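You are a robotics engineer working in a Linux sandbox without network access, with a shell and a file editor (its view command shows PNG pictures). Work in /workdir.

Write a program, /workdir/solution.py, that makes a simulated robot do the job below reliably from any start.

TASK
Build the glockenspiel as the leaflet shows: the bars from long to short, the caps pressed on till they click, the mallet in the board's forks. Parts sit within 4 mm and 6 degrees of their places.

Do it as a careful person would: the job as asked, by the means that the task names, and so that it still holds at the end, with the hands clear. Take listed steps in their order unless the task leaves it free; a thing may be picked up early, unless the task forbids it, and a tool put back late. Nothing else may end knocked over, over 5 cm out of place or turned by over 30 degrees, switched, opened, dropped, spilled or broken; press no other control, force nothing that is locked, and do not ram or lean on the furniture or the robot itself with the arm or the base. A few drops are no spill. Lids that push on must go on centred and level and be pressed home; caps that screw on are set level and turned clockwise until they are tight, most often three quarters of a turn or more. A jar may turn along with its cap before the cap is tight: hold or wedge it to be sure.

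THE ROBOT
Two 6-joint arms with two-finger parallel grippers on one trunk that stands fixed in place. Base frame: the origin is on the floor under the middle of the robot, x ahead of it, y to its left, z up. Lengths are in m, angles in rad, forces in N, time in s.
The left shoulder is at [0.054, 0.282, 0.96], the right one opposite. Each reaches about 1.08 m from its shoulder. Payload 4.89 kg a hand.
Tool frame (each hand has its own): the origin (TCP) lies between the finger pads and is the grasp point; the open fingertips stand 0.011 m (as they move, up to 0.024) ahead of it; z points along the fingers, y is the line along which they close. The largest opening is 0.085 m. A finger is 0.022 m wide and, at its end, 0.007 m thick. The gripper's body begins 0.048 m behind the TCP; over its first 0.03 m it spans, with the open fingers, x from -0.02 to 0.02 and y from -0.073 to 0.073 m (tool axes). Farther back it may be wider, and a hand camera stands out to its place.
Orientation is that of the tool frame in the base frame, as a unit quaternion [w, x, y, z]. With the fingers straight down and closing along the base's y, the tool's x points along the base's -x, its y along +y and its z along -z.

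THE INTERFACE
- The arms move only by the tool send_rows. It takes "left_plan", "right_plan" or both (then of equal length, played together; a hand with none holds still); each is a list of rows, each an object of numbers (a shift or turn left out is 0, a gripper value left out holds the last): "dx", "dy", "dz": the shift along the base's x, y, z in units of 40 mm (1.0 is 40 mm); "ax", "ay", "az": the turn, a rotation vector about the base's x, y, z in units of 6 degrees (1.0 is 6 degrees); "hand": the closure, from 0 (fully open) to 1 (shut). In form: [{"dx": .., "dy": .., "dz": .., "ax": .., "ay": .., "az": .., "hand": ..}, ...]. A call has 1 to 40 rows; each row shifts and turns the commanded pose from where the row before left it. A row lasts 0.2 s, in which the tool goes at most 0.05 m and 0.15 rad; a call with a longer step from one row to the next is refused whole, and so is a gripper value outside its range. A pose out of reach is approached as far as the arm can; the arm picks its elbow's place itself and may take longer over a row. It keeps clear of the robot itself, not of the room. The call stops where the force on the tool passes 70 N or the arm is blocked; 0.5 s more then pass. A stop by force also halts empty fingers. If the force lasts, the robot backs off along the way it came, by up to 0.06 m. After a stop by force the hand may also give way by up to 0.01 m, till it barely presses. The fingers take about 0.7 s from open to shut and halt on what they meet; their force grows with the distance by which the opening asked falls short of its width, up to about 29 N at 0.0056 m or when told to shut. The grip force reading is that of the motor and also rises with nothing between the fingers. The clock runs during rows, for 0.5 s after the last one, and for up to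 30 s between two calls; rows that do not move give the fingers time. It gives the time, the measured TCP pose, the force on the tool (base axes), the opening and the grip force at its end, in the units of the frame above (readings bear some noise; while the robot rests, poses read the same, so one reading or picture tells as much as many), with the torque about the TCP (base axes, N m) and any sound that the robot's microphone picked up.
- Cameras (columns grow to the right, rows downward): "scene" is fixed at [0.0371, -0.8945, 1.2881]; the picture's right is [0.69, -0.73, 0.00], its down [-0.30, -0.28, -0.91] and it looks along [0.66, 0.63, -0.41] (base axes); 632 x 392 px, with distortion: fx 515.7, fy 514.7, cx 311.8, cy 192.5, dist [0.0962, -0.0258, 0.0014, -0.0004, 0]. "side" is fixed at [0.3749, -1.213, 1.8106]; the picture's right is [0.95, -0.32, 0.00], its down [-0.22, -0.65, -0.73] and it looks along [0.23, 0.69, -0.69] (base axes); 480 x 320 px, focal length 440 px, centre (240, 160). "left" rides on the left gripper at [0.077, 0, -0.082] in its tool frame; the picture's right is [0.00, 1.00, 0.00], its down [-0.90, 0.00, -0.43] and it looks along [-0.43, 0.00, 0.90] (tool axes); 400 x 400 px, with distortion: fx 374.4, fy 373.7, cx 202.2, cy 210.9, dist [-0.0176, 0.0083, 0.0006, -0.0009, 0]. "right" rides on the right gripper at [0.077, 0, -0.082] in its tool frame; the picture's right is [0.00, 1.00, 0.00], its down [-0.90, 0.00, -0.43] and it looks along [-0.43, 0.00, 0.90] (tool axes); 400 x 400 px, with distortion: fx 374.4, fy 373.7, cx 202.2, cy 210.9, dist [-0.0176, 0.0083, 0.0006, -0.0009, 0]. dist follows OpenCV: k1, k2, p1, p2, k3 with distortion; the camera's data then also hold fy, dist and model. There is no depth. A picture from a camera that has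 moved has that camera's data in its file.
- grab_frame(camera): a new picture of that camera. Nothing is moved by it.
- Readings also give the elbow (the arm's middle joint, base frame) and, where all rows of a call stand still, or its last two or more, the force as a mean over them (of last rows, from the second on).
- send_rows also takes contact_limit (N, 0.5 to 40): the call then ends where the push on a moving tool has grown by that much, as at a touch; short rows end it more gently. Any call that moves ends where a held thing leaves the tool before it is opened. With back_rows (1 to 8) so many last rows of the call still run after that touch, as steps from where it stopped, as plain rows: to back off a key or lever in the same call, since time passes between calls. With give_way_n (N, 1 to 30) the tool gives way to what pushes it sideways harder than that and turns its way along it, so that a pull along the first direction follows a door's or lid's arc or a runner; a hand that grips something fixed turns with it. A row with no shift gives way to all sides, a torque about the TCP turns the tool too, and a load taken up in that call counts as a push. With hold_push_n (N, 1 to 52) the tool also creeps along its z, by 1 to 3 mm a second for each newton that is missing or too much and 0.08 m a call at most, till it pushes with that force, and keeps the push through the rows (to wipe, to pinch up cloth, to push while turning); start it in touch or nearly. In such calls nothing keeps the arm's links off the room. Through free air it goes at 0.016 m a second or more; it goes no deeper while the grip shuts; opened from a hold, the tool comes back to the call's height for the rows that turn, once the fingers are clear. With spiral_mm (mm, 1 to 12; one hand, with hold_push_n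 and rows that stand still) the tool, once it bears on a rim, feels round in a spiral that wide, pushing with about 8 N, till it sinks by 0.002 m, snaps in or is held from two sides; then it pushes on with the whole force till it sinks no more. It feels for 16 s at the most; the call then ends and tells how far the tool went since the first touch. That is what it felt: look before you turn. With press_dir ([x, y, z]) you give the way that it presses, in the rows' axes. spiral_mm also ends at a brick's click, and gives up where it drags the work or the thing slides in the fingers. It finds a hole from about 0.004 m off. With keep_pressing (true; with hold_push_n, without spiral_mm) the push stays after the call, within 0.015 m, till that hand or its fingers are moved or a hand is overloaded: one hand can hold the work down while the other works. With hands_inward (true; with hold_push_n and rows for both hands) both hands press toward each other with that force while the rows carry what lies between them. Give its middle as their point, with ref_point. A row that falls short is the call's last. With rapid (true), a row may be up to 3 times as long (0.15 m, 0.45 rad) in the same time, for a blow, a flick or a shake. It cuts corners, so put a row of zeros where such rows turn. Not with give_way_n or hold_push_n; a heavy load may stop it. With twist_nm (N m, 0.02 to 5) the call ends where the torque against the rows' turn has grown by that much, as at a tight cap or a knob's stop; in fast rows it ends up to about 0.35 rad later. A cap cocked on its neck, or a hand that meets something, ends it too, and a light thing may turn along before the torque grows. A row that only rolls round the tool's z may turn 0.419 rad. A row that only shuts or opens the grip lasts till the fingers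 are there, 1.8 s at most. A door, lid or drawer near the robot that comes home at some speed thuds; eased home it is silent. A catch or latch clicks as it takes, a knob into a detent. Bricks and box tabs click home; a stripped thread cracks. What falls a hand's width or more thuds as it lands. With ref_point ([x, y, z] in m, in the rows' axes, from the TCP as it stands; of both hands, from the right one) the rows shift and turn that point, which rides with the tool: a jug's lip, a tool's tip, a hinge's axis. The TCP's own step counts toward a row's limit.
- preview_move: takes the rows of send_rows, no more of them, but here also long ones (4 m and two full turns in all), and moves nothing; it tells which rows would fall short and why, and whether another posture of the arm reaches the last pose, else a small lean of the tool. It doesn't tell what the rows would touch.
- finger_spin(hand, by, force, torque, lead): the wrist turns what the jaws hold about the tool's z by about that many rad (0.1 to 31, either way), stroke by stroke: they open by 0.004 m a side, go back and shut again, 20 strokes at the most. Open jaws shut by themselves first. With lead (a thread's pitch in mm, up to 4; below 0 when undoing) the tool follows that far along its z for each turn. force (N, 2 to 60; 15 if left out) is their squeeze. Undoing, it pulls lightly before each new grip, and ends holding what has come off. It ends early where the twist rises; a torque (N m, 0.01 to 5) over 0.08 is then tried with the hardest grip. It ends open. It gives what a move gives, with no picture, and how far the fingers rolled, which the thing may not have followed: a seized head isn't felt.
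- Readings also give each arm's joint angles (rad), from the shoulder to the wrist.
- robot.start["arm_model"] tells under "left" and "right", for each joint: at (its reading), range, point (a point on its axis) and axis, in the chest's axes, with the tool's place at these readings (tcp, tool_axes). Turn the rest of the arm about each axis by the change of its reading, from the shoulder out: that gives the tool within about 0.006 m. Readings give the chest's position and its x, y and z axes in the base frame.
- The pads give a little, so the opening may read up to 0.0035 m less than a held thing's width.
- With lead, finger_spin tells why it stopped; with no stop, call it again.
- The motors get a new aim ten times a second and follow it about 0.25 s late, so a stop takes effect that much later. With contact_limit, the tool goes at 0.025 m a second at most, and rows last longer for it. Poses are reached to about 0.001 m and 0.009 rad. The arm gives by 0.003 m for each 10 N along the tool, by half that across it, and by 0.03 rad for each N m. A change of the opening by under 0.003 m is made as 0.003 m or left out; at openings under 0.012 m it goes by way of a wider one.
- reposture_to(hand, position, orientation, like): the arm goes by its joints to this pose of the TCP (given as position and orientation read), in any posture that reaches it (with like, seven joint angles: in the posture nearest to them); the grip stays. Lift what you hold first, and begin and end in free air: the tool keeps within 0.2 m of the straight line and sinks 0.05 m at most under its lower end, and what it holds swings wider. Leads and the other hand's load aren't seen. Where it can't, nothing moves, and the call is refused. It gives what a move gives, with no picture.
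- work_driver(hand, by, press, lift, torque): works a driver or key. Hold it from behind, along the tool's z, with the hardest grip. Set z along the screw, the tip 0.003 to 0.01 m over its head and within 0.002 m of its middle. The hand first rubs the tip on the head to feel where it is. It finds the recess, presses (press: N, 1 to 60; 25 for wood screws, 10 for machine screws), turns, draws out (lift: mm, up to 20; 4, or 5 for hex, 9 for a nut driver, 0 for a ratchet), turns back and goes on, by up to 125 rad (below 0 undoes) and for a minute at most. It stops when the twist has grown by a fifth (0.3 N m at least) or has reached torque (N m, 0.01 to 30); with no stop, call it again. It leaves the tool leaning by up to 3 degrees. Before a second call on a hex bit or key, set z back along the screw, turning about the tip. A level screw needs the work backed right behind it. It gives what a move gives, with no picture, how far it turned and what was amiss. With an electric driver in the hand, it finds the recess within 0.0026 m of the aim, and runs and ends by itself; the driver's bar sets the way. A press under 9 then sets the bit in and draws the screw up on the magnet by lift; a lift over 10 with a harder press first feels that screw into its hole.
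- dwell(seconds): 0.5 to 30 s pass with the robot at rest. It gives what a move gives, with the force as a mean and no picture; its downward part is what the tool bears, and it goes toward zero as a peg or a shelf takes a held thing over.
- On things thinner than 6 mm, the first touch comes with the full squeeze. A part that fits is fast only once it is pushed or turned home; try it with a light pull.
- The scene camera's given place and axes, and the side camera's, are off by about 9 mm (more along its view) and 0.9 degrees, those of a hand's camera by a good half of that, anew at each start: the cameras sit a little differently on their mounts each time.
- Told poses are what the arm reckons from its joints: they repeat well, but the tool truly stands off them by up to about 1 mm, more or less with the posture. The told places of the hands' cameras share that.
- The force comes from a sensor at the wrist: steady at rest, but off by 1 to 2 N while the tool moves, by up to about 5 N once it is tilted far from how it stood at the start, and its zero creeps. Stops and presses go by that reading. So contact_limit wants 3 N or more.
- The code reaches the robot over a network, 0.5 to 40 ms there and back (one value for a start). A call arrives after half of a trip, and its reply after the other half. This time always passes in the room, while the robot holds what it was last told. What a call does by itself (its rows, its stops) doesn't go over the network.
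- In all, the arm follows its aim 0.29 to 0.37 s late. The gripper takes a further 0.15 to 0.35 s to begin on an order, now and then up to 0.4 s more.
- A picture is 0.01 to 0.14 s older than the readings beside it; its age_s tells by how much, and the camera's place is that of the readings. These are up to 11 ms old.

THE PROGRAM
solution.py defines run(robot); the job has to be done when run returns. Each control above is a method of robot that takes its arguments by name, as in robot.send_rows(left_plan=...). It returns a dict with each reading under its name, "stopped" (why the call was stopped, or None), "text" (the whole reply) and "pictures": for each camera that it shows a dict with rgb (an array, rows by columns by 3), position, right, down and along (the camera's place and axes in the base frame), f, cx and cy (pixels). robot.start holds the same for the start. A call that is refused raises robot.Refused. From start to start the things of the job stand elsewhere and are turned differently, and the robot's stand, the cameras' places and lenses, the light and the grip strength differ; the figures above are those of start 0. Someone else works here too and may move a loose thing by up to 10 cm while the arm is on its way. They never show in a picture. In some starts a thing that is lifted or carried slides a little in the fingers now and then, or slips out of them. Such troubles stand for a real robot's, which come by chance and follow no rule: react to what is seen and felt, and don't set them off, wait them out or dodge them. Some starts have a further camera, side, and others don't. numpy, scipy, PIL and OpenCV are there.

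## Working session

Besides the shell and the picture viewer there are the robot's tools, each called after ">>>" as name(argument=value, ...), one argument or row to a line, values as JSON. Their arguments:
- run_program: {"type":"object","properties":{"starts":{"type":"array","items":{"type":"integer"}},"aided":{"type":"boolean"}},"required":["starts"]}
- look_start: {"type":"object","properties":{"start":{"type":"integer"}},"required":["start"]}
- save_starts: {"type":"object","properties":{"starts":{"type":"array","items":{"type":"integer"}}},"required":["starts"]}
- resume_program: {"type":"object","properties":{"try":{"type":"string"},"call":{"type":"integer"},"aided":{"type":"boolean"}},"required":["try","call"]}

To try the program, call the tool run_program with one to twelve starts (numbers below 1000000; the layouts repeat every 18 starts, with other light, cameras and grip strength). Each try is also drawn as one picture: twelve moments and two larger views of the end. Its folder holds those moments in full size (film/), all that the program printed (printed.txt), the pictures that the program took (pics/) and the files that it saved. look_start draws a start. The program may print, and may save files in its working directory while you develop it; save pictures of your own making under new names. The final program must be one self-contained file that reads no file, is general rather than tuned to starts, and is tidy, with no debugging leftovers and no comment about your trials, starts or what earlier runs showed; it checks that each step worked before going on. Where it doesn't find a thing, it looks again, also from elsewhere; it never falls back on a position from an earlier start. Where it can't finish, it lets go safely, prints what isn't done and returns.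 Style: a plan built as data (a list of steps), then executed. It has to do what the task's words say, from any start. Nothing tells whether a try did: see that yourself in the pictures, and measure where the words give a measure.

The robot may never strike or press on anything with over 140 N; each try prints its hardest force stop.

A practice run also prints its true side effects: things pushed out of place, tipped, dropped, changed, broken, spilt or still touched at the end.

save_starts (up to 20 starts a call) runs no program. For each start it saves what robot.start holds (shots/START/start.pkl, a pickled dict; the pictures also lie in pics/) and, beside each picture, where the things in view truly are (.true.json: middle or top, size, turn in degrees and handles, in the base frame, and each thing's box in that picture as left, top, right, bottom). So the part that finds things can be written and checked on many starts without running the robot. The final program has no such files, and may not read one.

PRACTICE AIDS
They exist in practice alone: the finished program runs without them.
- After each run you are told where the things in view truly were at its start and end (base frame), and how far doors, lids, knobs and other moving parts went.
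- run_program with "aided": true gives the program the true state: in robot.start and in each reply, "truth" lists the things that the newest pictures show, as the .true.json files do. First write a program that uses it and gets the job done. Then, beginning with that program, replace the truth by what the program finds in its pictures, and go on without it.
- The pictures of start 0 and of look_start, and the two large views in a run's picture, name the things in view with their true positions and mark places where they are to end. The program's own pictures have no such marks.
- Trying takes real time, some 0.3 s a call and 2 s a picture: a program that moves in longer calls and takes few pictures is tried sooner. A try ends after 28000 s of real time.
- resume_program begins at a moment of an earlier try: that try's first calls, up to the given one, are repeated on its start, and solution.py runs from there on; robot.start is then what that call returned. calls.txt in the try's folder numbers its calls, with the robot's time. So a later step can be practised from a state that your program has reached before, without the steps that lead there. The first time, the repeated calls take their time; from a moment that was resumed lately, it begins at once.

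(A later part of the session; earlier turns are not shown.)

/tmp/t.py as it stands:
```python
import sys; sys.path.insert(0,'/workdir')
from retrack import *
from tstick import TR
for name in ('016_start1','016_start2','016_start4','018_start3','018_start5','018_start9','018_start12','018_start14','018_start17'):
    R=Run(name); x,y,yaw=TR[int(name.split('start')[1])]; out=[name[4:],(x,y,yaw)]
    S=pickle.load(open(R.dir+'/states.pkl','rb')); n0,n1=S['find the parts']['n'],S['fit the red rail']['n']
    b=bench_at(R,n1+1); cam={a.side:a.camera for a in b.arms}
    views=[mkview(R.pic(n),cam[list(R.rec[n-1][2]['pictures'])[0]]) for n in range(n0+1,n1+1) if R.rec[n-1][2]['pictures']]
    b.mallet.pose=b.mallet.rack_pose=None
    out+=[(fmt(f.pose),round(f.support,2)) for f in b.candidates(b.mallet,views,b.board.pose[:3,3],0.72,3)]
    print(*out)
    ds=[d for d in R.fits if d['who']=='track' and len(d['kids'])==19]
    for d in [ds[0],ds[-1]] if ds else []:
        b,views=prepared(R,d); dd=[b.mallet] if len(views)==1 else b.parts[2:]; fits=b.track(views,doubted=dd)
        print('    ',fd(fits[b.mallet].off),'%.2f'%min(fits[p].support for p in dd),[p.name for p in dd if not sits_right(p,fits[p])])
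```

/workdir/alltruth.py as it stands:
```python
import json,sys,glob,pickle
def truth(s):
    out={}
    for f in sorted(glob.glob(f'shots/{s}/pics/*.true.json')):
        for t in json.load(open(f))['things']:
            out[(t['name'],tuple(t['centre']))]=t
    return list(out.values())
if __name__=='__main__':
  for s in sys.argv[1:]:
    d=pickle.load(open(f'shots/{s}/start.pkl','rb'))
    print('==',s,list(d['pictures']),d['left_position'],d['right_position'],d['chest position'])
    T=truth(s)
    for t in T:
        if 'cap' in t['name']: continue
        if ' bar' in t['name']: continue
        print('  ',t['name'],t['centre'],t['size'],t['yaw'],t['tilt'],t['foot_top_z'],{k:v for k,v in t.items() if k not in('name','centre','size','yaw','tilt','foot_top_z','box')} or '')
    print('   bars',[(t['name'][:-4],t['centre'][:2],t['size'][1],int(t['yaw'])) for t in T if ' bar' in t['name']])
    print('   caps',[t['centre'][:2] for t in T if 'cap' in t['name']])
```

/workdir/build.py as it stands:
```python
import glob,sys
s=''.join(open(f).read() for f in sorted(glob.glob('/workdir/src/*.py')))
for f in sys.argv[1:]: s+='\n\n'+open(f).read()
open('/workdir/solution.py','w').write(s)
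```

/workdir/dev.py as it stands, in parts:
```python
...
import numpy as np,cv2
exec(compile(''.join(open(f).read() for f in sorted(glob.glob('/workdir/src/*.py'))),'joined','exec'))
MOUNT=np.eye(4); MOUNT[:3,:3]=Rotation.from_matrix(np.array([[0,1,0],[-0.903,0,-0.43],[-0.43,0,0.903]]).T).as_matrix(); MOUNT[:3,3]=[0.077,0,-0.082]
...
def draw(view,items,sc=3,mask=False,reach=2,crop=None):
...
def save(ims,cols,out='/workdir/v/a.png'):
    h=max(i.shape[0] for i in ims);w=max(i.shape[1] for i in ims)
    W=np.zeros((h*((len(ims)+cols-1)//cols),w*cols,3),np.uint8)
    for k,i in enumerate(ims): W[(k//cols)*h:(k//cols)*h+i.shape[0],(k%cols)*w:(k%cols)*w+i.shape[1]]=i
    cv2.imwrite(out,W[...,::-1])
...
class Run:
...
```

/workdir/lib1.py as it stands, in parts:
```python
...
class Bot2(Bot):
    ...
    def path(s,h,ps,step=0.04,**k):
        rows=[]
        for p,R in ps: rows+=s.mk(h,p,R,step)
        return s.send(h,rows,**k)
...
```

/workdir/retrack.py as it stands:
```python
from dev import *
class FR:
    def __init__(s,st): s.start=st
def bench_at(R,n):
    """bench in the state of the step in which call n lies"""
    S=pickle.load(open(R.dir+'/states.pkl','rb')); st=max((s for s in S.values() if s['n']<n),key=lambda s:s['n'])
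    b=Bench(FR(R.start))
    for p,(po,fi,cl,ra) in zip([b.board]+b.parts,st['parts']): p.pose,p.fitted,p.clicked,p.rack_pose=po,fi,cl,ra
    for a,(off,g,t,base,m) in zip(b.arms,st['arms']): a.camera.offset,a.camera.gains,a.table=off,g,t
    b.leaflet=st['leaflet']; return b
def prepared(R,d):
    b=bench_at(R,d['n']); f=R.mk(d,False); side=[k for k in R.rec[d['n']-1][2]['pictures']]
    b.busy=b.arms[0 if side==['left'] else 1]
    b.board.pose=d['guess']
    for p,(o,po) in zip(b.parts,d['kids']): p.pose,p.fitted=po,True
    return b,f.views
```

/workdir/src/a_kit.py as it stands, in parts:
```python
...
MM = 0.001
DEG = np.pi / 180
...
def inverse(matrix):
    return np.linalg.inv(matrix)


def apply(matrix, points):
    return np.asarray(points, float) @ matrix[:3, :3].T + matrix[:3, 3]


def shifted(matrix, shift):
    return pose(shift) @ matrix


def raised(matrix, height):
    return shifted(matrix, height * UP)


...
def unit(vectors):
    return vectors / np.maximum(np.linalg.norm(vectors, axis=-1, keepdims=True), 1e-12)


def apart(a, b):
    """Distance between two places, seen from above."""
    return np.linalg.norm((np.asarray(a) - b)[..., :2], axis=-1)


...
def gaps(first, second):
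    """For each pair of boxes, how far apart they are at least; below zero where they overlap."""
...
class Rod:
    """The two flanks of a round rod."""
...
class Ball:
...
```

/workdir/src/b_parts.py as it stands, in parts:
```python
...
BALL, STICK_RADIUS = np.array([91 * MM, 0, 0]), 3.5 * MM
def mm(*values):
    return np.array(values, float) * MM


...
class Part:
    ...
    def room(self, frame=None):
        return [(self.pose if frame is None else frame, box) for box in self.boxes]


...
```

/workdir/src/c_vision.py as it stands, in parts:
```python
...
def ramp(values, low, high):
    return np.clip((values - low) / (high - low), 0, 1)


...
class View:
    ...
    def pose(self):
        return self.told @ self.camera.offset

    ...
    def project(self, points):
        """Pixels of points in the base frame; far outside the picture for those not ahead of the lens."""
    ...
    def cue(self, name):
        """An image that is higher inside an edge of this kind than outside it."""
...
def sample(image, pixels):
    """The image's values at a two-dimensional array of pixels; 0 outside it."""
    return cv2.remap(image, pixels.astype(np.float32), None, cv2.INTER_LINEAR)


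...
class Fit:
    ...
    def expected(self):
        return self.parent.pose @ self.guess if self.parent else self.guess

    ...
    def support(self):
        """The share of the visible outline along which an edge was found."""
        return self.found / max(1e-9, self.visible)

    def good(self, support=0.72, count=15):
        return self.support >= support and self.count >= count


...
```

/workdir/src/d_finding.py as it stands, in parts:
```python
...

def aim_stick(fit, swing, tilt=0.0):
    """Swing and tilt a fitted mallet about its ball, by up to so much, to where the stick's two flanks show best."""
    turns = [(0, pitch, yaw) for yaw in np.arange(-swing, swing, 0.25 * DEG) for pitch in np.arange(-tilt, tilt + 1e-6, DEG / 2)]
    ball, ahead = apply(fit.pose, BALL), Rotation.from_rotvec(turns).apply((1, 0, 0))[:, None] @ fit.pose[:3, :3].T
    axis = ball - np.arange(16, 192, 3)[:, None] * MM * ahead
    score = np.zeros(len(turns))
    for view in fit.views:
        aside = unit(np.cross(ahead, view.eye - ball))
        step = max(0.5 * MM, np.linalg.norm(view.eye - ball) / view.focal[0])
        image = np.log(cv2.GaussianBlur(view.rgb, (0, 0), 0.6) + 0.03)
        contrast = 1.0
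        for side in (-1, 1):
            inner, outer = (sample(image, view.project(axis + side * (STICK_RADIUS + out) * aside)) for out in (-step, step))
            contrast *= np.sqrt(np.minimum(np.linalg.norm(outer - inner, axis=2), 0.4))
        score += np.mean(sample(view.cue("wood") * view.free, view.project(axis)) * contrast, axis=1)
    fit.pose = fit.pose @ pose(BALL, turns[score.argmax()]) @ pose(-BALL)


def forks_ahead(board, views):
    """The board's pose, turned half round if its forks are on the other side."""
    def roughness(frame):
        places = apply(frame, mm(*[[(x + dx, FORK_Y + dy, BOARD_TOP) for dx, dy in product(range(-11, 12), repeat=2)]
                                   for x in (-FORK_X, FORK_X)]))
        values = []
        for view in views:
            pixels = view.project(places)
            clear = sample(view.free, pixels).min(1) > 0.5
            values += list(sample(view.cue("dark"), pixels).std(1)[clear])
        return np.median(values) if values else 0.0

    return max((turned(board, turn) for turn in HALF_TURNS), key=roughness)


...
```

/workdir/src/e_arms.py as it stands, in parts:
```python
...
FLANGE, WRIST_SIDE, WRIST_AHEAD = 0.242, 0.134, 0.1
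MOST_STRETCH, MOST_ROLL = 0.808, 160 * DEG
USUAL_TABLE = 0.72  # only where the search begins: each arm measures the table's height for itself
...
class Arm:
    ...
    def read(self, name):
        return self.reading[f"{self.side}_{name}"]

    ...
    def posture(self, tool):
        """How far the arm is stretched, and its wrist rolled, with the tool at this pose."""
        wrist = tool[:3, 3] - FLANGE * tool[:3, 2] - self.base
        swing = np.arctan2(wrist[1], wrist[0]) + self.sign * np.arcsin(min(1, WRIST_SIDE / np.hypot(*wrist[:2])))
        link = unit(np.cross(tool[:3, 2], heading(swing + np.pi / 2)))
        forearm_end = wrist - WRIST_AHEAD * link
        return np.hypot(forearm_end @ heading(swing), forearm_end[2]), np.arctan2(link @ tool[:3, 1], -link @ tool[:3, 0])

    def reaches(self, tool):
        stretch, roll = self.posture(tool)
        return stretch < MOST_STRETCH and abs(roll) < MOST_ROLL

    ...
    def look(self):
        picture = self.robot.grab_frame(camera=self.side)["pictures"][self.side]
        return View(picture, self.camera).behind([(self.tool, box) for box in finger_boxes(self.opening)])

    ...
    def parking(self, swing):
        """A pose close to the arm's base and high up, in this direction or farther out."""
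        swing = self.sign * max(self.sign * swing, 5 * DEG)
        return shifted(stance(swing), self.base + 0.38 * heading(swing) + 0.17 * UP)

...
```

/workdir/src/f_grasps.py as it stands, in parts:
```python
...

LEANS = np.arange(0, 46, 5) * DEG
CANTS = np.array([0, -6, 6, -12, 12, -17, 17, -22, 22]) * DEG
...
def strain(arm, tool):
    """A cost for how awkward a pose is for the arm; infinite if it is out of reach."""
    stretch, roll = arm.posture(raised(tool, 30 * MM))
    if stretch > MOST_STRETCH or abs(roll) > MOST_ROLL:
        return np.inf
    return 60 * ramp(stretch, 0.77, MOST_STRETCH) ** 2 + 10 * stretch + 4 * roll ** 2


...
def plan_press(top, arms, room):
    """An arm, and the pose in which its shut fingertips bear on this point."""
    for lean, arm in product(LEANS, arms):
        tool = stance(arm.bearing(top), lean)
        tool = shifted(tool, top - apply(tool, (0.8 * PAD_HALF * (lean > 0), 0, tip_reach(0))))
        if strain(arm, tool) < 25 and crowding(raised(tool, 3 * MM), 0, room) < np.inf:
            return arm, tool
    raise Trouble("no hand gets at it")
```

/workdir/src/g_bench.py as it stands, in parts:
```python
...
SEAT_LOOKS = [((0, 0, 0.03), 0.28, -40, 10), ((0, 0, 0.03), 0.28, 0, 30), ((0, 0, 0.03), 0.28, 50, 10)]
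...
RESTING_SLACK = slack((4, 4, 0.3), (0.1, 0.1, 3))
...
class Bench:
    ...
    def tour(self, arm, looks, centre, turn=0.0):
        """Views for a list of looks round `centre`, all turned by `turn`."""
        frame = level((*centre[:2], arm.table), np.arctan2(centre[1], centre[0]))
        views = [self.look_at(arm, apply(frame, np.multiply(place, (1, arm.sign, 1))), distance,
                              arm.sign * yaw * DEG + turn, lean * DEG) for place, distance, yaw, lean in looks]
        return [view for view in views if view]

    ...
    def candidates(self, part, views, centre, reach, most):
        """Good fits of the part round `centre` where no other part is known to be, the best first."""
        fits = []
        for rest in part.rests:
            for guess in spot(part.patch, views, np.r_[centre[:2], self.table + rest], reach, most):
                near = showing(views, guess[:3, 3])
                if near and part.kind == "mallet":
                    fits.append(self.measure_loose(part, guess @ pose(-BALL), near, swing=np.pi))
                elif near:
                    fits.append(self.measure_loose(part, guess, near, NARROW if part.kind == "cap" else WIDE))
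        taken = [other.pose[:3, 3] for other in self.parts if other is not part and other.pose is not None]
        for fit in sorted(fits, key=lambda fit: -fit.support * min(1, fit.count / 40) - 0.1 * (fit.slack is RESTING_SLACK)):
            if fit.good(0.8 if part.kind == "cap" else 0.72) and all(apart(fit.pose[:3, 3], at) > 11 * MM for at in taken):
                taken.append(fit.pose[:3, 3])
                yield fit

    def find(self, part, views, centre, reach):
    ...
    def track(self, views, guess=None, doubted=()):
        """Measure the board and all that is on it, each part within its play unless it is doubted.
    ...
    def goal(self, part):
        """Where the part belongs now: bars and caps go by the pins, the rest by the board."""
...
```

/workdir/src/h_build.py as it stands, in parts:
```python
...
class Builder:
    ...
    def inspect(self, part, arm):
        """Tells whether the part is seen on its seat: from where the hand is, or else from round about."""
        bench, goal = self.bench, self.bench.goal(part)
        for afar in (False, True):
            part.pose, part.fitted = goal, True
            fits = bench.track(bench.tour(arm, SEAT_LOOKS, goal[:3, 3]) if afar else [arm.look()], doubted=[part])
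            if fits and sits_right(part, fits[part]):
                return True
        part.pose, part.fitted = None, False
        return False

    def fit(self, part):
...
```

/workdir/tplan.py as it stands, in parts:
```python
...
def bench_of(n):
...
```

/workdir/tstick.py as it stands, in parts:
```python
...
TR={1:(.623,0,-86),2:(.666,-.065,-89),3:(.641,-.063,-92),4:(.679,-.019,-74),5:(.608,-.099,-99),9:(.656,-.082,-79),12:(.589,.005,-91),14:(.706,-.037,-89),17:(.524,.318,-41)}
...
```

```bash
cd /workdir; cat > edit.py <<'E'
def _p(f): return '/workdir/src/'+f+('' if f.endswith('.py') else '.py')
def sub(f,a,b,n=1):
    s=open(_p(f)).read(); assert a in s,(f,a); open(_p(f),'w').write(s.replace(a,b,n))
def cut(f,a,b,new):
    s=open(_p(f)).read(); i=s.index(a); j=s.index(b,i) if b else len(s); open(_p(f),'w').write(s[:i]+new+s[j:])
E
python3 - <<'E'
from edit import *
sub('e_arms','MOST_STRETCH, MOST_ROLL = 0.808, 160 * DEG','LEAST_STRETCH, MOST_STRETCH, MOST_ROLL = 0.18, 0.808, 160 * DEG')
sub('e_arms','return stretch < MOST_STRETCH and abs(roll) < MOST_ROLL','return LEAST_STRETCH < stretch < MOST_STRETCH and abs(roll) < MOST_ROLL')
sub('f_grasps','''    stretch, roll = arm.posture(raised(tool, 30 * MM))
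    if stretch > MOST_STRETCH or abs(roll) > MOST_ROLL:
        return np.inf
    return 60 * ramp(stretch, 0.77, MOST_STRETCH) ** 2 + 10 * stretch + 4 * roll ** 2''','''    above = raised(tool, 30 * MM)
    if not arm.reaches(above):
        return np.inf
    stretch, roll = arm.posture(above)
    near_limit = max(ramp(stretch, 0.77, MOST_STRETCH), ramp(-stretch, -0.23, -LEAST_STRETCH))
    return 60 * near_limit ** 2 + 10 * stretch + 4 * roll ** 2''')
sub('f_grasps','LEANS = np.arange(0, 46, 5) * DEG','LEANS = np.arange(-15, 46, 5) * DEG')
sub('f_grasps','for lean, arm in product(LEANS, arms):','for lean, arm in product(LEANS[LEANS >= 0], arms):')
E
python3 tplan.py rail,bar,mallet,cap 17; python3 tplan.py bar $(seq 0 16) | grep -o "^[0-9]* \|L[-0-9]* C[-0-9]* x[-0-9]* s[12][0-9][0-9]/[0-9]*" | tr '\n' ' '; python3 -c "
from tplan import *
b=bench_of(17)
for a in b.arms: print(a.posture(a.parking(0.5*a.sign)))"
```

```text
17 red l L5 C-0 x-1 s651/516 r-46/63 | green l L5 C-0 x-1 s676/460 r-45/53 | red l L-5 C-0 x1 s232/450 r17/-23 | orange l L15 C-0 x-3 s351/400 r11/-29 | yellow l L0 C-0 x-0 s236/472 r-1/-30 | green l L15 C-0 x-3 s355/448 r24/-35 | teal l L15 C-0 x-3 s359/474 r4/-38 | blue l L-5 C-0 x1 s232/559 r26/-36 | purple l L15 C-0 x-3 s350/526 r18/-42 | pink l L0 C-0 x-0 s217/593 r9/-42 | cap l L5 C-0 x-1 s568/444 r6/24 | cap l L5 C-0 x-1 s516/467 r-7/52 | cap l L10 C-0 x-2 s767/466 r7/50 | cap l L5 C-0 x-1 s740/505 r-4/46 | mallet l L5 C-0 x19 s360/429 r45/49 away
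0  1  2  3  4  5  6  7  8  9  10  11  12  13  14  15  16  (np.float64(0.4848402518060976), np.float64(0.36038184910371734))
(np.float64(0.4848402518060976), np.float64(-0.3603818491037177))
```

```bash
cd /workdir; python3 - <<'E'
from edit import *
sub('d_finding','''    fit.pose = fit.pose @ pose(BALL, turns[score.argmax()]) @ pose(-BALL)
''','''    fit.pose = fit.pose @ pose(BALL, turns[score.argmax()]) @ pose(-BALL)
    fit.stick = score.max() / len(fit.views)
''')
E
sed -i 's/(fmt(f.pose),round(f.support,2))/(fmt(f.pose),round(f.support,2),round(f.stick,3))/; s/print(.    .,fd(fits\[b.mallet\].off)/print("    ",round(fits[b.mallet].stick,3),fd(fits[b.mallet].off)/' /tmp/t.py; cp /tmp/t.py tmal.py; python3 tmal.py 2>&1 | sed 's/np.float64//g'
```

```text
start1 (0.623, 0, -86) ('(621.9 0.8 740.2 | yaw -85.66 tilt 0.01)', (0.9), (0.243))
     0.197 (-0.32 0.27 -0.36 | -0.00 0.57 -0.45) 0.66 []
     0.232 (-0.96 -0.07 1.14 | 0.04 -0.04 -0.09) 0.87 []
start2 (0.666, -0.065, -89) ('(664.6 -65.6 739.8 | yaw -88.67 tilt 0.00)', (0.9), (0.273))
     0.191 (0.12 -0.01 -0.12 | -0.00 0.20 -0.02) 0.70 []
     0.242 (-1.21 0.11 0.75 | 0.00 0.58 0.17) 0.71 []
start4 (0.679, -0.019, -74) ('(679.7 -19.3 739.6 | yaw -73.40 tilt 0.00)', (0.99), (0.169))
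     0.171 (1.00 0.13 -0.01 | 0.00 0.01 0.21) 0.97 []
     0.275 (-2.27 -3.36 -1.95 | -0.01 -2.19 2.57) 0.91 ['mallet']
start3 (0.641, -0.063, -92) ('(640.4 -63.5 741.0 | yaw -91.15 tilt 0.01)', (0.93), (0.202)) ('(715.4 306.8 730.4 | yaw 133.66 tilt 0.00)', (0.79), (0.037))
     0.221 (-0.65 0.54 -0.18 | 0.00 0.29 -0.03) 1.00 []
     0.28 (-0.48 0.48 0.96 | 0.05 0.26 -0.09) 0.81 []
start5 (0.608, -0.099, -99) ('(608.0 -98.5 739.7 | yaw -98.52 tilt 0.02)', (0.91), (0.312))
     0.368 (0.26 -0.41 -0.09 | 0.00 0.14 0.23) 1.00 []
     0.326 (-0.22 -0.79 1.83 | -0.00 0.62 0.51) 0.79 []
start9 (0.656, -0.082, -79) ('(657.1 -82.6 740.5 | yaw -79.42 tilt 0.00)', (0.9), (0.268)) ('(874.0 268.9 730.1 | yaw 166.67 tilt 0.00)', (0.95), (0.08)) ('(683.3 233.8 730.1 | yaw 113.16 tilt 0.00)', (0.8), (0.042))
start12 (0.589, 0.005, -91) ('(587.2 3.9 739.3 | yaw -90.00 tilt 0.00)', (1.0), (0.116))
     0.223 (1.54 2.36 -1.05 | -0.03 1.64 -2.40) 1.00 ['mallet']
     0.288 (1.65 3.96 5.90 | 0.01 4.68 -3.39) 0.89 ['mallet']
start14 (0.706, -0.037, -89) ('(704.3 -36.4 743.9 | yaw -88.81 tilt 0.01)', (0.85), (0.26))
     0.233 (0.13 0.28 0.06 | 0.00 -0.10 0.44) 0.67 []
     0.333 (-0.64 -1.05 0.25 | -0.01 -0.38 0.98) 0.82 []
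start17 (0.524, 0.318, -41) ('(522.9 318.7 740.1 | yaw -40.90 tilt 0.02)', (0.86), (0.246))
```

```bash
cd /workdir; cat > /tmp/t2.py <<'E'
import sys; sys.path.insert(0,'/workdir')
from retrack import *
R=Run('016_start4')
ds=[d for d in R.fits if d['who']=='track' and len(d['kids'])==19]
b,views=prepared(R,ds[-1]); dd=b.parts[2:]; fits=b.track(views,doubted=dd)
f=fits[b.mallet]; ims=[]
for v in views:
    print(apply(inverse(f.expected),v.eye))
    c=v.project(f.expected[:3,3]); 
    ims.append(draw(v,[([Rod(mm(-102,0,0),mm(80,0,0),3.5*MM,'wood'),Ball(BALL,11*MM,'red')],f.pose)],sc=3,reach=0,crop=(max(0,c[0]-160),max(0,c[1]-90),min(400,c[0]+160),min(400,c[1]+90))))
save(ims,2)
E
python3 /tmp/t2.py
```

```text
[0.19140388 0.12081509 0.25603009]
[0.1284976  0.33519884 0.16528498]
[-0.10542578  0.25145488  0.23999055]
```

View /workdir/v/a.png

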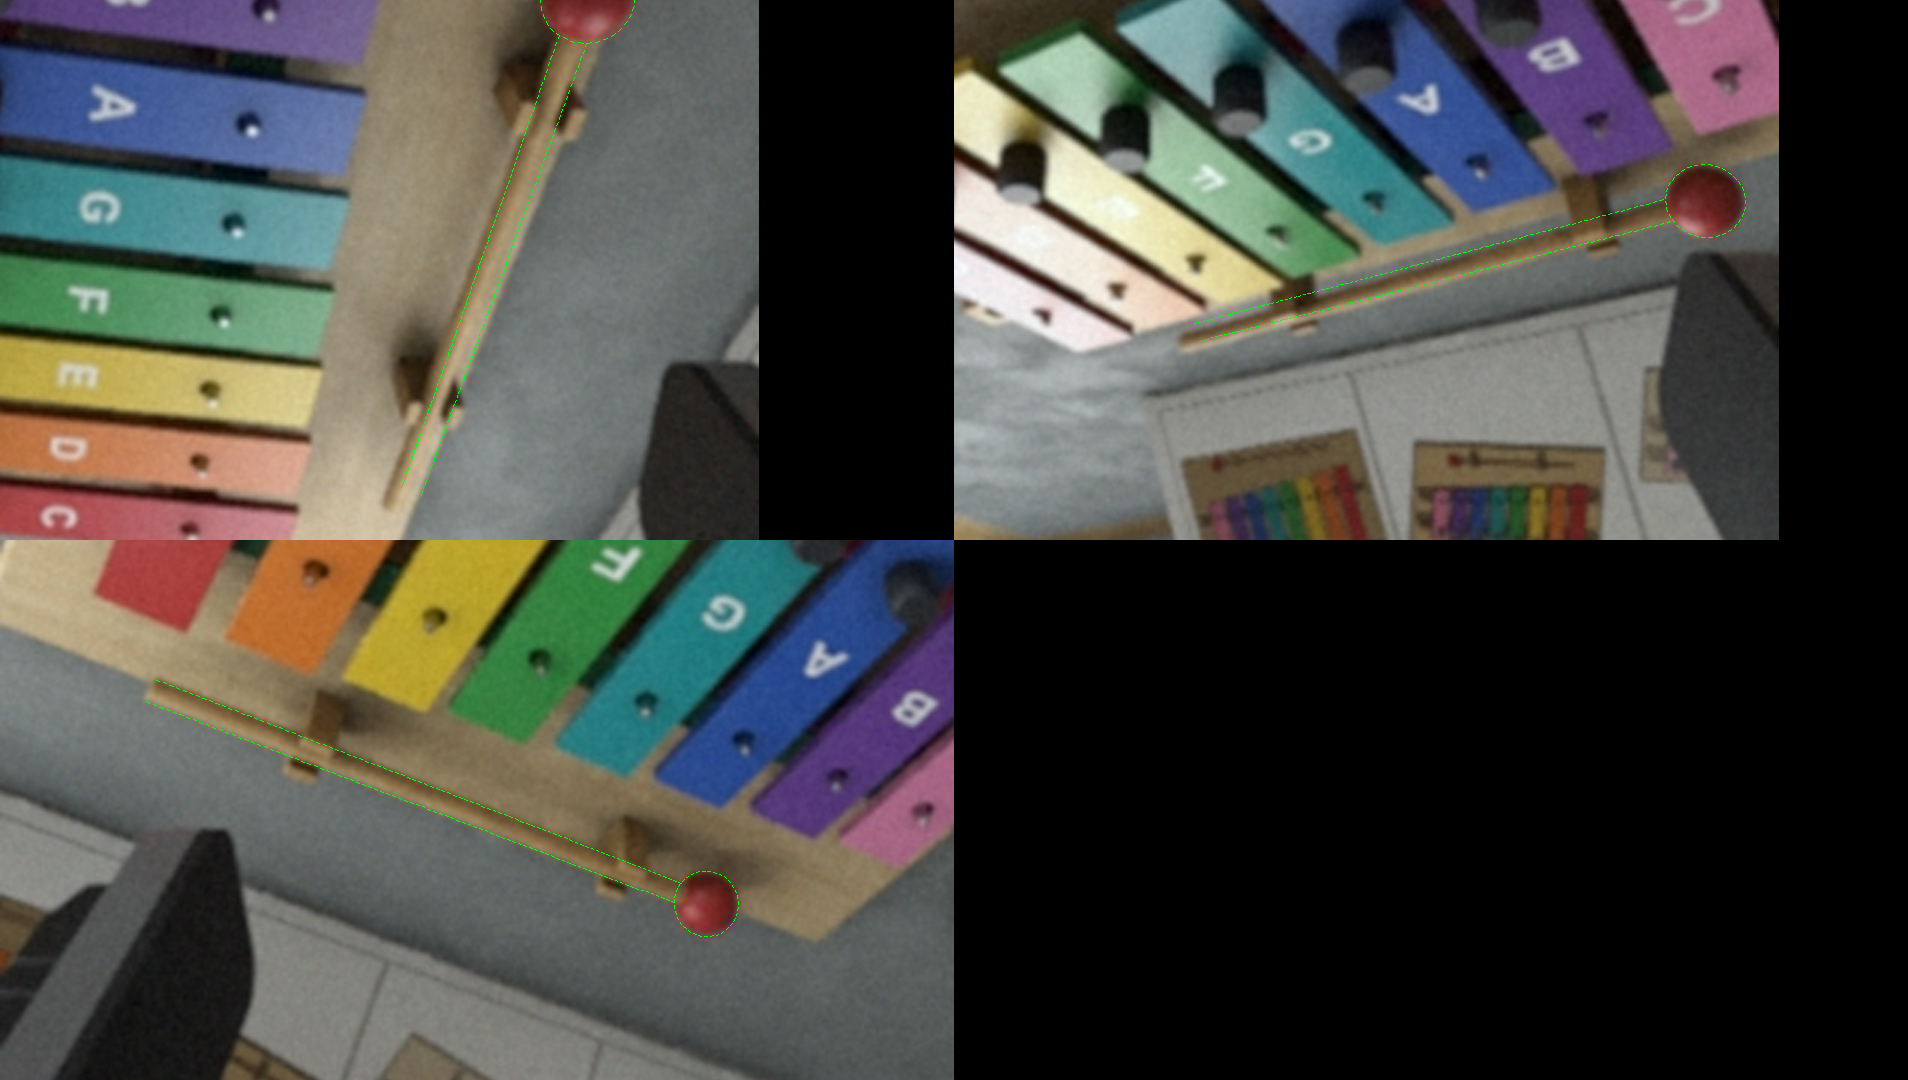

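```bash
cd /workdir; python3 - <<'E'
from edit import *
sub('d_finding','''    fit.stick = score.max() / len(fit.views)
''','''    fit.stick = score.max() / len(fit.views)
    near = np.linalg.norm(turns, axis=1) < 1.1 * DEG
    fit.ratio = score[near].max() / score.max()
''')
E
sed -i 's/round(fits\[b.mallet\].stick,3),/round(fits[b.mallet].stick,3),round(fits[b.mallet].ratio,2),/' tmal.py; python3 tmal.py 2>&1 | sed 's/np.float64//g' | grep -v "^start"
```

```text
     0.197 1.0 (-0.32 0.27 -0.36 | -0.00 0.57 -0.45) 0.66 []
     0.232 1.0 (-0.96 -0.07 1.14 | 0.04 -0.04 -0.09) 0.87 []
     0.191 1.0 (0.12 -0.01 -0.12 | -0.00 0.20 -0.02) 0.70 []
     0.242 1.0 (-1.21 0.11 0.75 | 0.00 0.58 0.17) 0.71 []
     0.171 1.0 (1.00 0.13 -0.01 | 0.00 0.01 0.21) 0.97 []
     0.275 0.99 (-2.27 -3.36 -1.95 | -0.01 -2.19 2.57) 0.91 ['mallet']
     0.221 1.0 (-0.65 0.54 -0.18 | 0.00 0.29 -0.03) 1.00 []
     0.28 1.0 (-0.48 0.48 0.96 | 0.05 0.26 -0.09) 0.81 []
     0.368 1.0 (0.26 -0.41 -0.09 | 0.00 0.14 0.23) 1.00 []
     0.326 0.98 (-0.22 -0.79 1.83 | -0.00 0.62 0.51) 0.79 []
     0.223 0.5 (1.54 2.36 -1.05 | -0.03 1.64 -2.40) 1.00 ['mallet']
     0.288 0.93 (1.65 3.96 5.90 | 0.01 4.68 -3.39) 0.89 ['mallet']
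     0.233 1.0 (0.13 0.28 0.06 | 0.00 -0.10 0.44) 0.67 []
     0.333 1.0 (-0.64 -1.05 0.25 | -0.01 -0.38 0.98) 0.82 []
```

```bash
cd /workdir; cat > tmal2.py <<'E'
from retrack import *
from tstick import TR
import pickle,os
cases=[]
for name in ('016_start1','016_start2','016_start4','018_start3','018_start5','018_start12','018_start14'):
    R=Run(name)
    ds=[d for d in R.fits if d['who']=='track' and len(d['kids'])==19]
    for d in [ds[0],ds[-1]] if ds else []:
        b,views=prepared(R,d); dd=[b.mallet] if len(views)==1 else b.parts[2:]; fits=b.track(views,doubted=dd); f=fits[b.mallet]
        f.pose=shifted(f.expected,apply(f.pose,BALL)-apply(f.expected,BALL))
        cases.append((name[4:],f))
def scores(fit,mode,swing=8*DEG,tilt=6*DEG):
    if len(fit.views)==1: tilt=0
    turns = np.array([(0, pitch, yaw) for yaw in np.arange(-swing, swing, 0.25 * DEG) for pitch in np.arange(-tilt, tilt + 1e-6, DEG / 2)])
    ball, ahead = apply(fit.pose, BALL), Rotation.from_rotvec(turns).apply((1, 0, 0))[:, None] @ fit.pose[:3, :3].T
    axis = ball - np.arange(14, 192, 3)[:, None] * MM * ahead
    score = np.zeros(len(turns))
    for view in fit.views:
        aside = unit(np.cross(ahead, view.eye - ball))
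        step = max(0.5 * MM, np.linalg.norm(view.eye - ball) / view.focal[0])
        image = np.log(cv2.GaussianBlur(view.rgb, (0, 0), 0.6) + 0.03)
        cs=[]
        for side in (-1, 1):
            inner, outer = (sample(image, view.project(axis + side * (STICK_RADIUS + out) * aside)) for out in (-step, step))
            d=outer-inner
            if mode[0]: d=cv2.blur(d,(7,1))
            cs.append(np.minimum(np.linalg.norm(d,axis=2),mode[2]))
        c=np.minimum(*cs) if mode[1] else np.sqrt(cs[0]*cs[1])
        score += np.mean(sample(view.cue("wood") * view.free, view.project(axis)) * c, axis=1)
    return turns,score/len(fit.views)
for mode in ((0,0,.4),(1,0,.4),(1,1,.4),(0,1,.4),(1,0,.2),(1,1,.2),(1,1,.12)):
    out=[]
    for n,f in cases:
        t,s=scores(f,mode); near=np.linalg.norm(t,axis=1)<1.1*DEG
        out.append('%s:%.2f'%(n[5:],s[near].max()/s.max())+('' if near[s.argmax()] else '(%.1f,%.1f)'%tuple(t[s.argmax(),1:]/DEG)))
    print(mode,*out)
E
python3 tmal2.py
```

```text
(0, 0, 0.4) 1:1.00 1:1.00 2:1.00 2:1.00 4:1.00 4:0.99(-2.0,2.5) 3:1.00 3:1.00 5:1.00 5:1.00 12:0.54(0.0,-2.2) 12:0.92(5.0,-3.7) 14:1.00 14:0.99(-0.5,1.0)
(1, 0, 0.4) 1:1.00 1:1.00 2:1.00 2:1.00 4:1.00 4:1.00 3:1.00 3:1.00 5:1.00 5:1.00 12:0.59(0.0,-2.2) 12:0.88(5.0,-3.7) 14:1.00 14:1.00
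(1, 1, 0.4) 1:1.00 1:1.00 2:1.00 2:1.00 4:1.00 4:1.00 3:1.00 3:1.00 5:1.00 5:1.00 12:0.56(0.0,-2.2) 12:0.88(5.0,-3.7) 14:1.00 14:1.00
(0, 1, 0.4) 1:1.00 1:1.00 2:1.00 2:1.00 4:1.00 4:0.96(-2.0,2.5) 3:1.00 3:1.00 5:1.00 5:1.00 12:0.50(0.0,-2.2) 12:0.94(5.0,-3.7) 14:1.00 14:0.97(-0.5,1.0)
(1, 0, 0.2) 1:1.00 1:1.00 2:1.00 2:1.00 4:1.00 4:0.97(-2.0,2.5) 3:1.00 3:1.00 5:1.00 5:1.00(1.0,0.5) 12:0.64(0.0,-2.2) 12:0.95(3.0,-1.2) 14:1.00 14:1.00
(1, 1, 0.2) 1:1.00 1:1.00 2:1.00 2:1.00 4:1.00 4:0.95(-2.0,2.5) 3:1.00 3:1.00 5:1.00 5:1.00(1.0,0.5) 12:0.60(0.0,-2.2) 12:0.91(3.0,-1.2) 14:1.00 14:1.00
(1, 1, 0.12) 1:1.00 1:1.00 2:1.00 2:1.00 4:1.00 4:0.94(-1.5,2.5) 3:1.00 3:1.00 5:1.00 5:1.00 12:0.61(0.0,-2.2) 12:0.94(2.5,-0.7) 14:1.00 14:1.00
```

```bash
cd /workdir; python3 - <<'E'
from edit import *
cut('d_finding','def aim_stick','def forks_ahead','''def aim_stick(fit, swing, tilt=0.0):
    """Swing and tilt a mallet's fit about its ball, by up to so much, to where the stick's two flanks show best.

    A ball with no stick to be seen loses its support.
    """
    turns = [(0, pitch, yaw) for yaw in np.arange(-swing, swing, DEG / 4) for pitch in np.arange(-tilt, tilt + 1e-6, DEG / 2)]
    ball, ahead = apply(fit.pose, BALL), Rotation.from_rotvec(turns).apply((1, 0, 0))[:, None] @ fit.pose[:3, :3].T
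    axis = ball - np.arange(14, 192, 3)[:, None] * MM * ahead
    score = np.zeros(len(turns))
    for view in fit.views:
        aside = unit(np.cross(ahead, view.eye - ball))
        step = max(0.5 * MM, np.linalg.norm(view.eye - ball) / view.focal[0])
        image = np.log(cv2.GaussianBlur(view.rgb, (0, 0), 0.6) + 0.03)
        contrast = 1.0
        for side in (-1, 1):
            inner, outer = (sample(image, view.project(axis + side * (STICK_RADIUS + out) * aside)) for out in (-step, step))
            contrast *= np.sqrt(np.minimum(np.linalg.norm(cv2.blur(outer - inner, (7, 1)), axis=2), 0.4))
        score += np.mean(sample(view.cue("wood") * view.free, view.project(axis)) * contrast, axis=1) / len(fit.views)
    best = np.argmax(score * (1 - 0.12 * np.linalg.norm(turns, axis=1) / swing))
    fit.pose = fit.pose @ pose(BALL, turns[best]) @ pose(-BALL)
    fit.found *= ramp(score[best], 0.02, 0.08)


''')
sub('g_bench','''        taken = [other.pose[:3, 3] for other in self.parts if other is not part and other.pose is not None]
        for fit in sorted(fits, key=lambda fit: -fit.support * min(1, fit.count / 40) - 0.1 * (fit.slack is RESTING_SLACK)):
            if fit.good(0.8 if part.kind == "cap" else 0.72) and all(apart(fit.pose[:3, 3], at) > 11 * MM for at in taken):
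                taken.append(fit.pose[:3, 3])
                yield fit
''','''        others = [other for other in [self.board] + self.parts if other is not part and other.pose is not None]
        taken = [box for other in others for box in other.room()]
        for fit in sorted(fits, key=lambda fit: -fit.support * min(1, fit.count / 40) - 0.1 * (fit.slack is RESTING_SLACK)):
            if fit.good(0.8 if part.kind == "cap" else 0.72) and gaps(part.room(fit.pose), taken).min() > -4 * MM:
                taken += part.room(fit.pose)
                yield fit
''')
sub('h_build','''        bench, goal = self.bench, self.bench.goal(part)
        for afar in (False, True):
            part.pose, part.fitted = goal, True
            fits = bench.track(bench.tour(arm, SEAT_LOOKS, goal[:3, 3]) if afar else [arm.look()], doubted=[part])
''','''        bench, goal = self.bench, self.bench.goal(part)
        views = [arm.look()]
        for looks in ([], SEAT_LOOKS):
            part.pose, part.fitted = goal, True
            fits = bench.track(views + bench.tour(arm, looks, goal[:3, 3]), doubted=[part])
''')
E
sed -i 's/,round(f.stick,3)//; s/round(fits\[b.mallet\].stick,3),round(fits\[b.mallet\].ratio,2),//' tmal.py;  python3 tmal.py 2>&1 | sed 's/np.float64//g'
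```

```text
start1 (0.623, 0, -86) ('(621.9 0.8 740.2 | yaw -85.66 tilt 0.01)', (0.9))
     (-0.32 0.27 -0.36 | -0.00 0.57 -0.45) 0.66 []
     (-0.95 -0.07 1.93 | 0.04 0.46 -0.09) 0.87 []
start2 (0.666, -0.065, -89) ('(664.2 -65.6 739.8 | yaw -88.42 tilt 0.00)', (0.9))
     (0.12 -0.01 -0.12 | -0.00 0.20 -0.02) 0.70 []
     (-1.21 0.11 0.75 | 0.00 0.58 0.17) 0.71 []
start4 (0.679, -0.019, -74) ('(679.3 -19.4 739.6 | yaw -73.15 tilt 0.00)', (0.99))
     (1.00 0.13 -0.01 | 0.00 0.01 0.21) 0.97 []
     (-2.42 1.01 2.02 | -0.00 0.31 -0.18) 0.91 []
start3 (0.641, -0.063, -92) ('(640.4 -63.5 741.0 | yaw -91.15 tilt 0.01)', (0.93))
     (-0.65 0.54 -0.18 | 0.00 0.29 -0.03) 1.00 []
     (-0.48 0.48 0.96 | 0.05 0.26 -0.09) 0.81 []
start5 (0.608, -0.099, -99) ('(608.0 -98.5 739.7 | yaw -98.52 tilt 0.02)', (0.91))
     (0.26 -0.41 -0.09 | 0.00 0.14 0.23) 1.00 []
     (-0.22 -0.79 1.83 | -0.00 0.62 0.51) 0.79 []
start9 (0.656, -0.082, -79) ('(656.8 -82.7 740.5 | yaw -79.17 tilt 0.00)', (0.9))
start12 (0.589, 0.005, -91) ('(587.2 3.9 739.3 | yaw -90.00 tilt 0.00)', (1.0))
     (1.54 2.36 -1.05 | -0.03 1.64 -2.40) 1.00 ['mallet']
     (1.65 3.96 5.90 | 0.01 4.68 -3.39) 0.89 ['mallet']
start14 (0.706, -0.037, -89) ('(704.3 -36.4 743.9 | yaw -88.81 tilt 0.01)', (0.85))
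     (0.13 0.28 0.06 | 0.00 -0.10 0.44) 0.67 []
     (-0.65 -0.25 1.04 | -0.01 0.12 0.48) 0.82 []
start17 (0.524, 0.318, -41) ('(522.9 318.7 740.1 | yaw -40.90 tilt 0.02)', (0.86))
```

```bash
cd /workdir; python3 build.py d_log.py; cat dig.py
```

```text
# digest of runs: python3 dig.py 016 017 ...
import sys,glob,re,numpy as np
for a in sys.argv[1:]:
    d=glob.glob('/workdir/runs/%s*'%a)[0]; L=open(d+'/log.txt').read().split('\n'); step=''; low={}; out=[]; sup={}; seat=[]; spir=0; held={}; snaps=0; fmax=0
    nums=lambda s:np.array([float(x) for x in re.findall(r'-?\d+\.\d+',s)])
    for l in L:
        if l.startswith('STEP'): step=l[5:].split(' after')[0].replace('fit the ','')
        if l.startswith('TROUBLE'): out.append(l[8:])
        if 'Traceback' in l: out.append('CRASH')
        if 'snap' in l: snaps+=1
        if l.startswith('   #') and "'heard'" in l and 'snap' not in l: out.append(step+' '+l.split()[0]+' '+l[l.index("'heard'"):][:40])
        if ' lower ' in l and 'contact_limit' in l: low[step]=low.get(step,0)+1
        if 'spiral' in l: spir+=1
        m=re.match(r'  fit see_held (.*) \[(\d+)\].* d (\(.*\)) sup (\S+) n(\d+)',l)
        if m and int(m[5])>held.get(m[2],(0,0,0,-1))[3]: held[m[2]]=(m[1],nums(m[3]),float(m[4]),int(m[5]))
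        m=re.match(r'  (track|seated|fit confirm) .*sup (\S+)',l)
        if m: sup.setdefault(m[1],[]).append(float(m[2]))
        m=re.match(r'  seated (.*) \[.*\] (\(.*\))',l)
        if m: seat.append(np.abs(nums(m[2])))
    print('==',d.split('/')[-1],L[-2],'snaps',snaps,'spirals',spir,'relower',{k:v for k,v in low.items() if v>1},'minsup',{k[-4:]:min(v) for k,v in sup.items()},'seat',np.max(seat,0).round(1) if seat else '')
    for n,(name,dd,s,c) in held.items():
        if np.abs(dd[:3]).max()>1.8 or np.abs(dd[3:]).max()>2 or s<(0.5 if 'cap' in name else 0.8): out.append('%s held %s %s %.2f'%(n,name,dd.round(1).tolist(),s))
    for o in out[:14]: print('  ',o)
```

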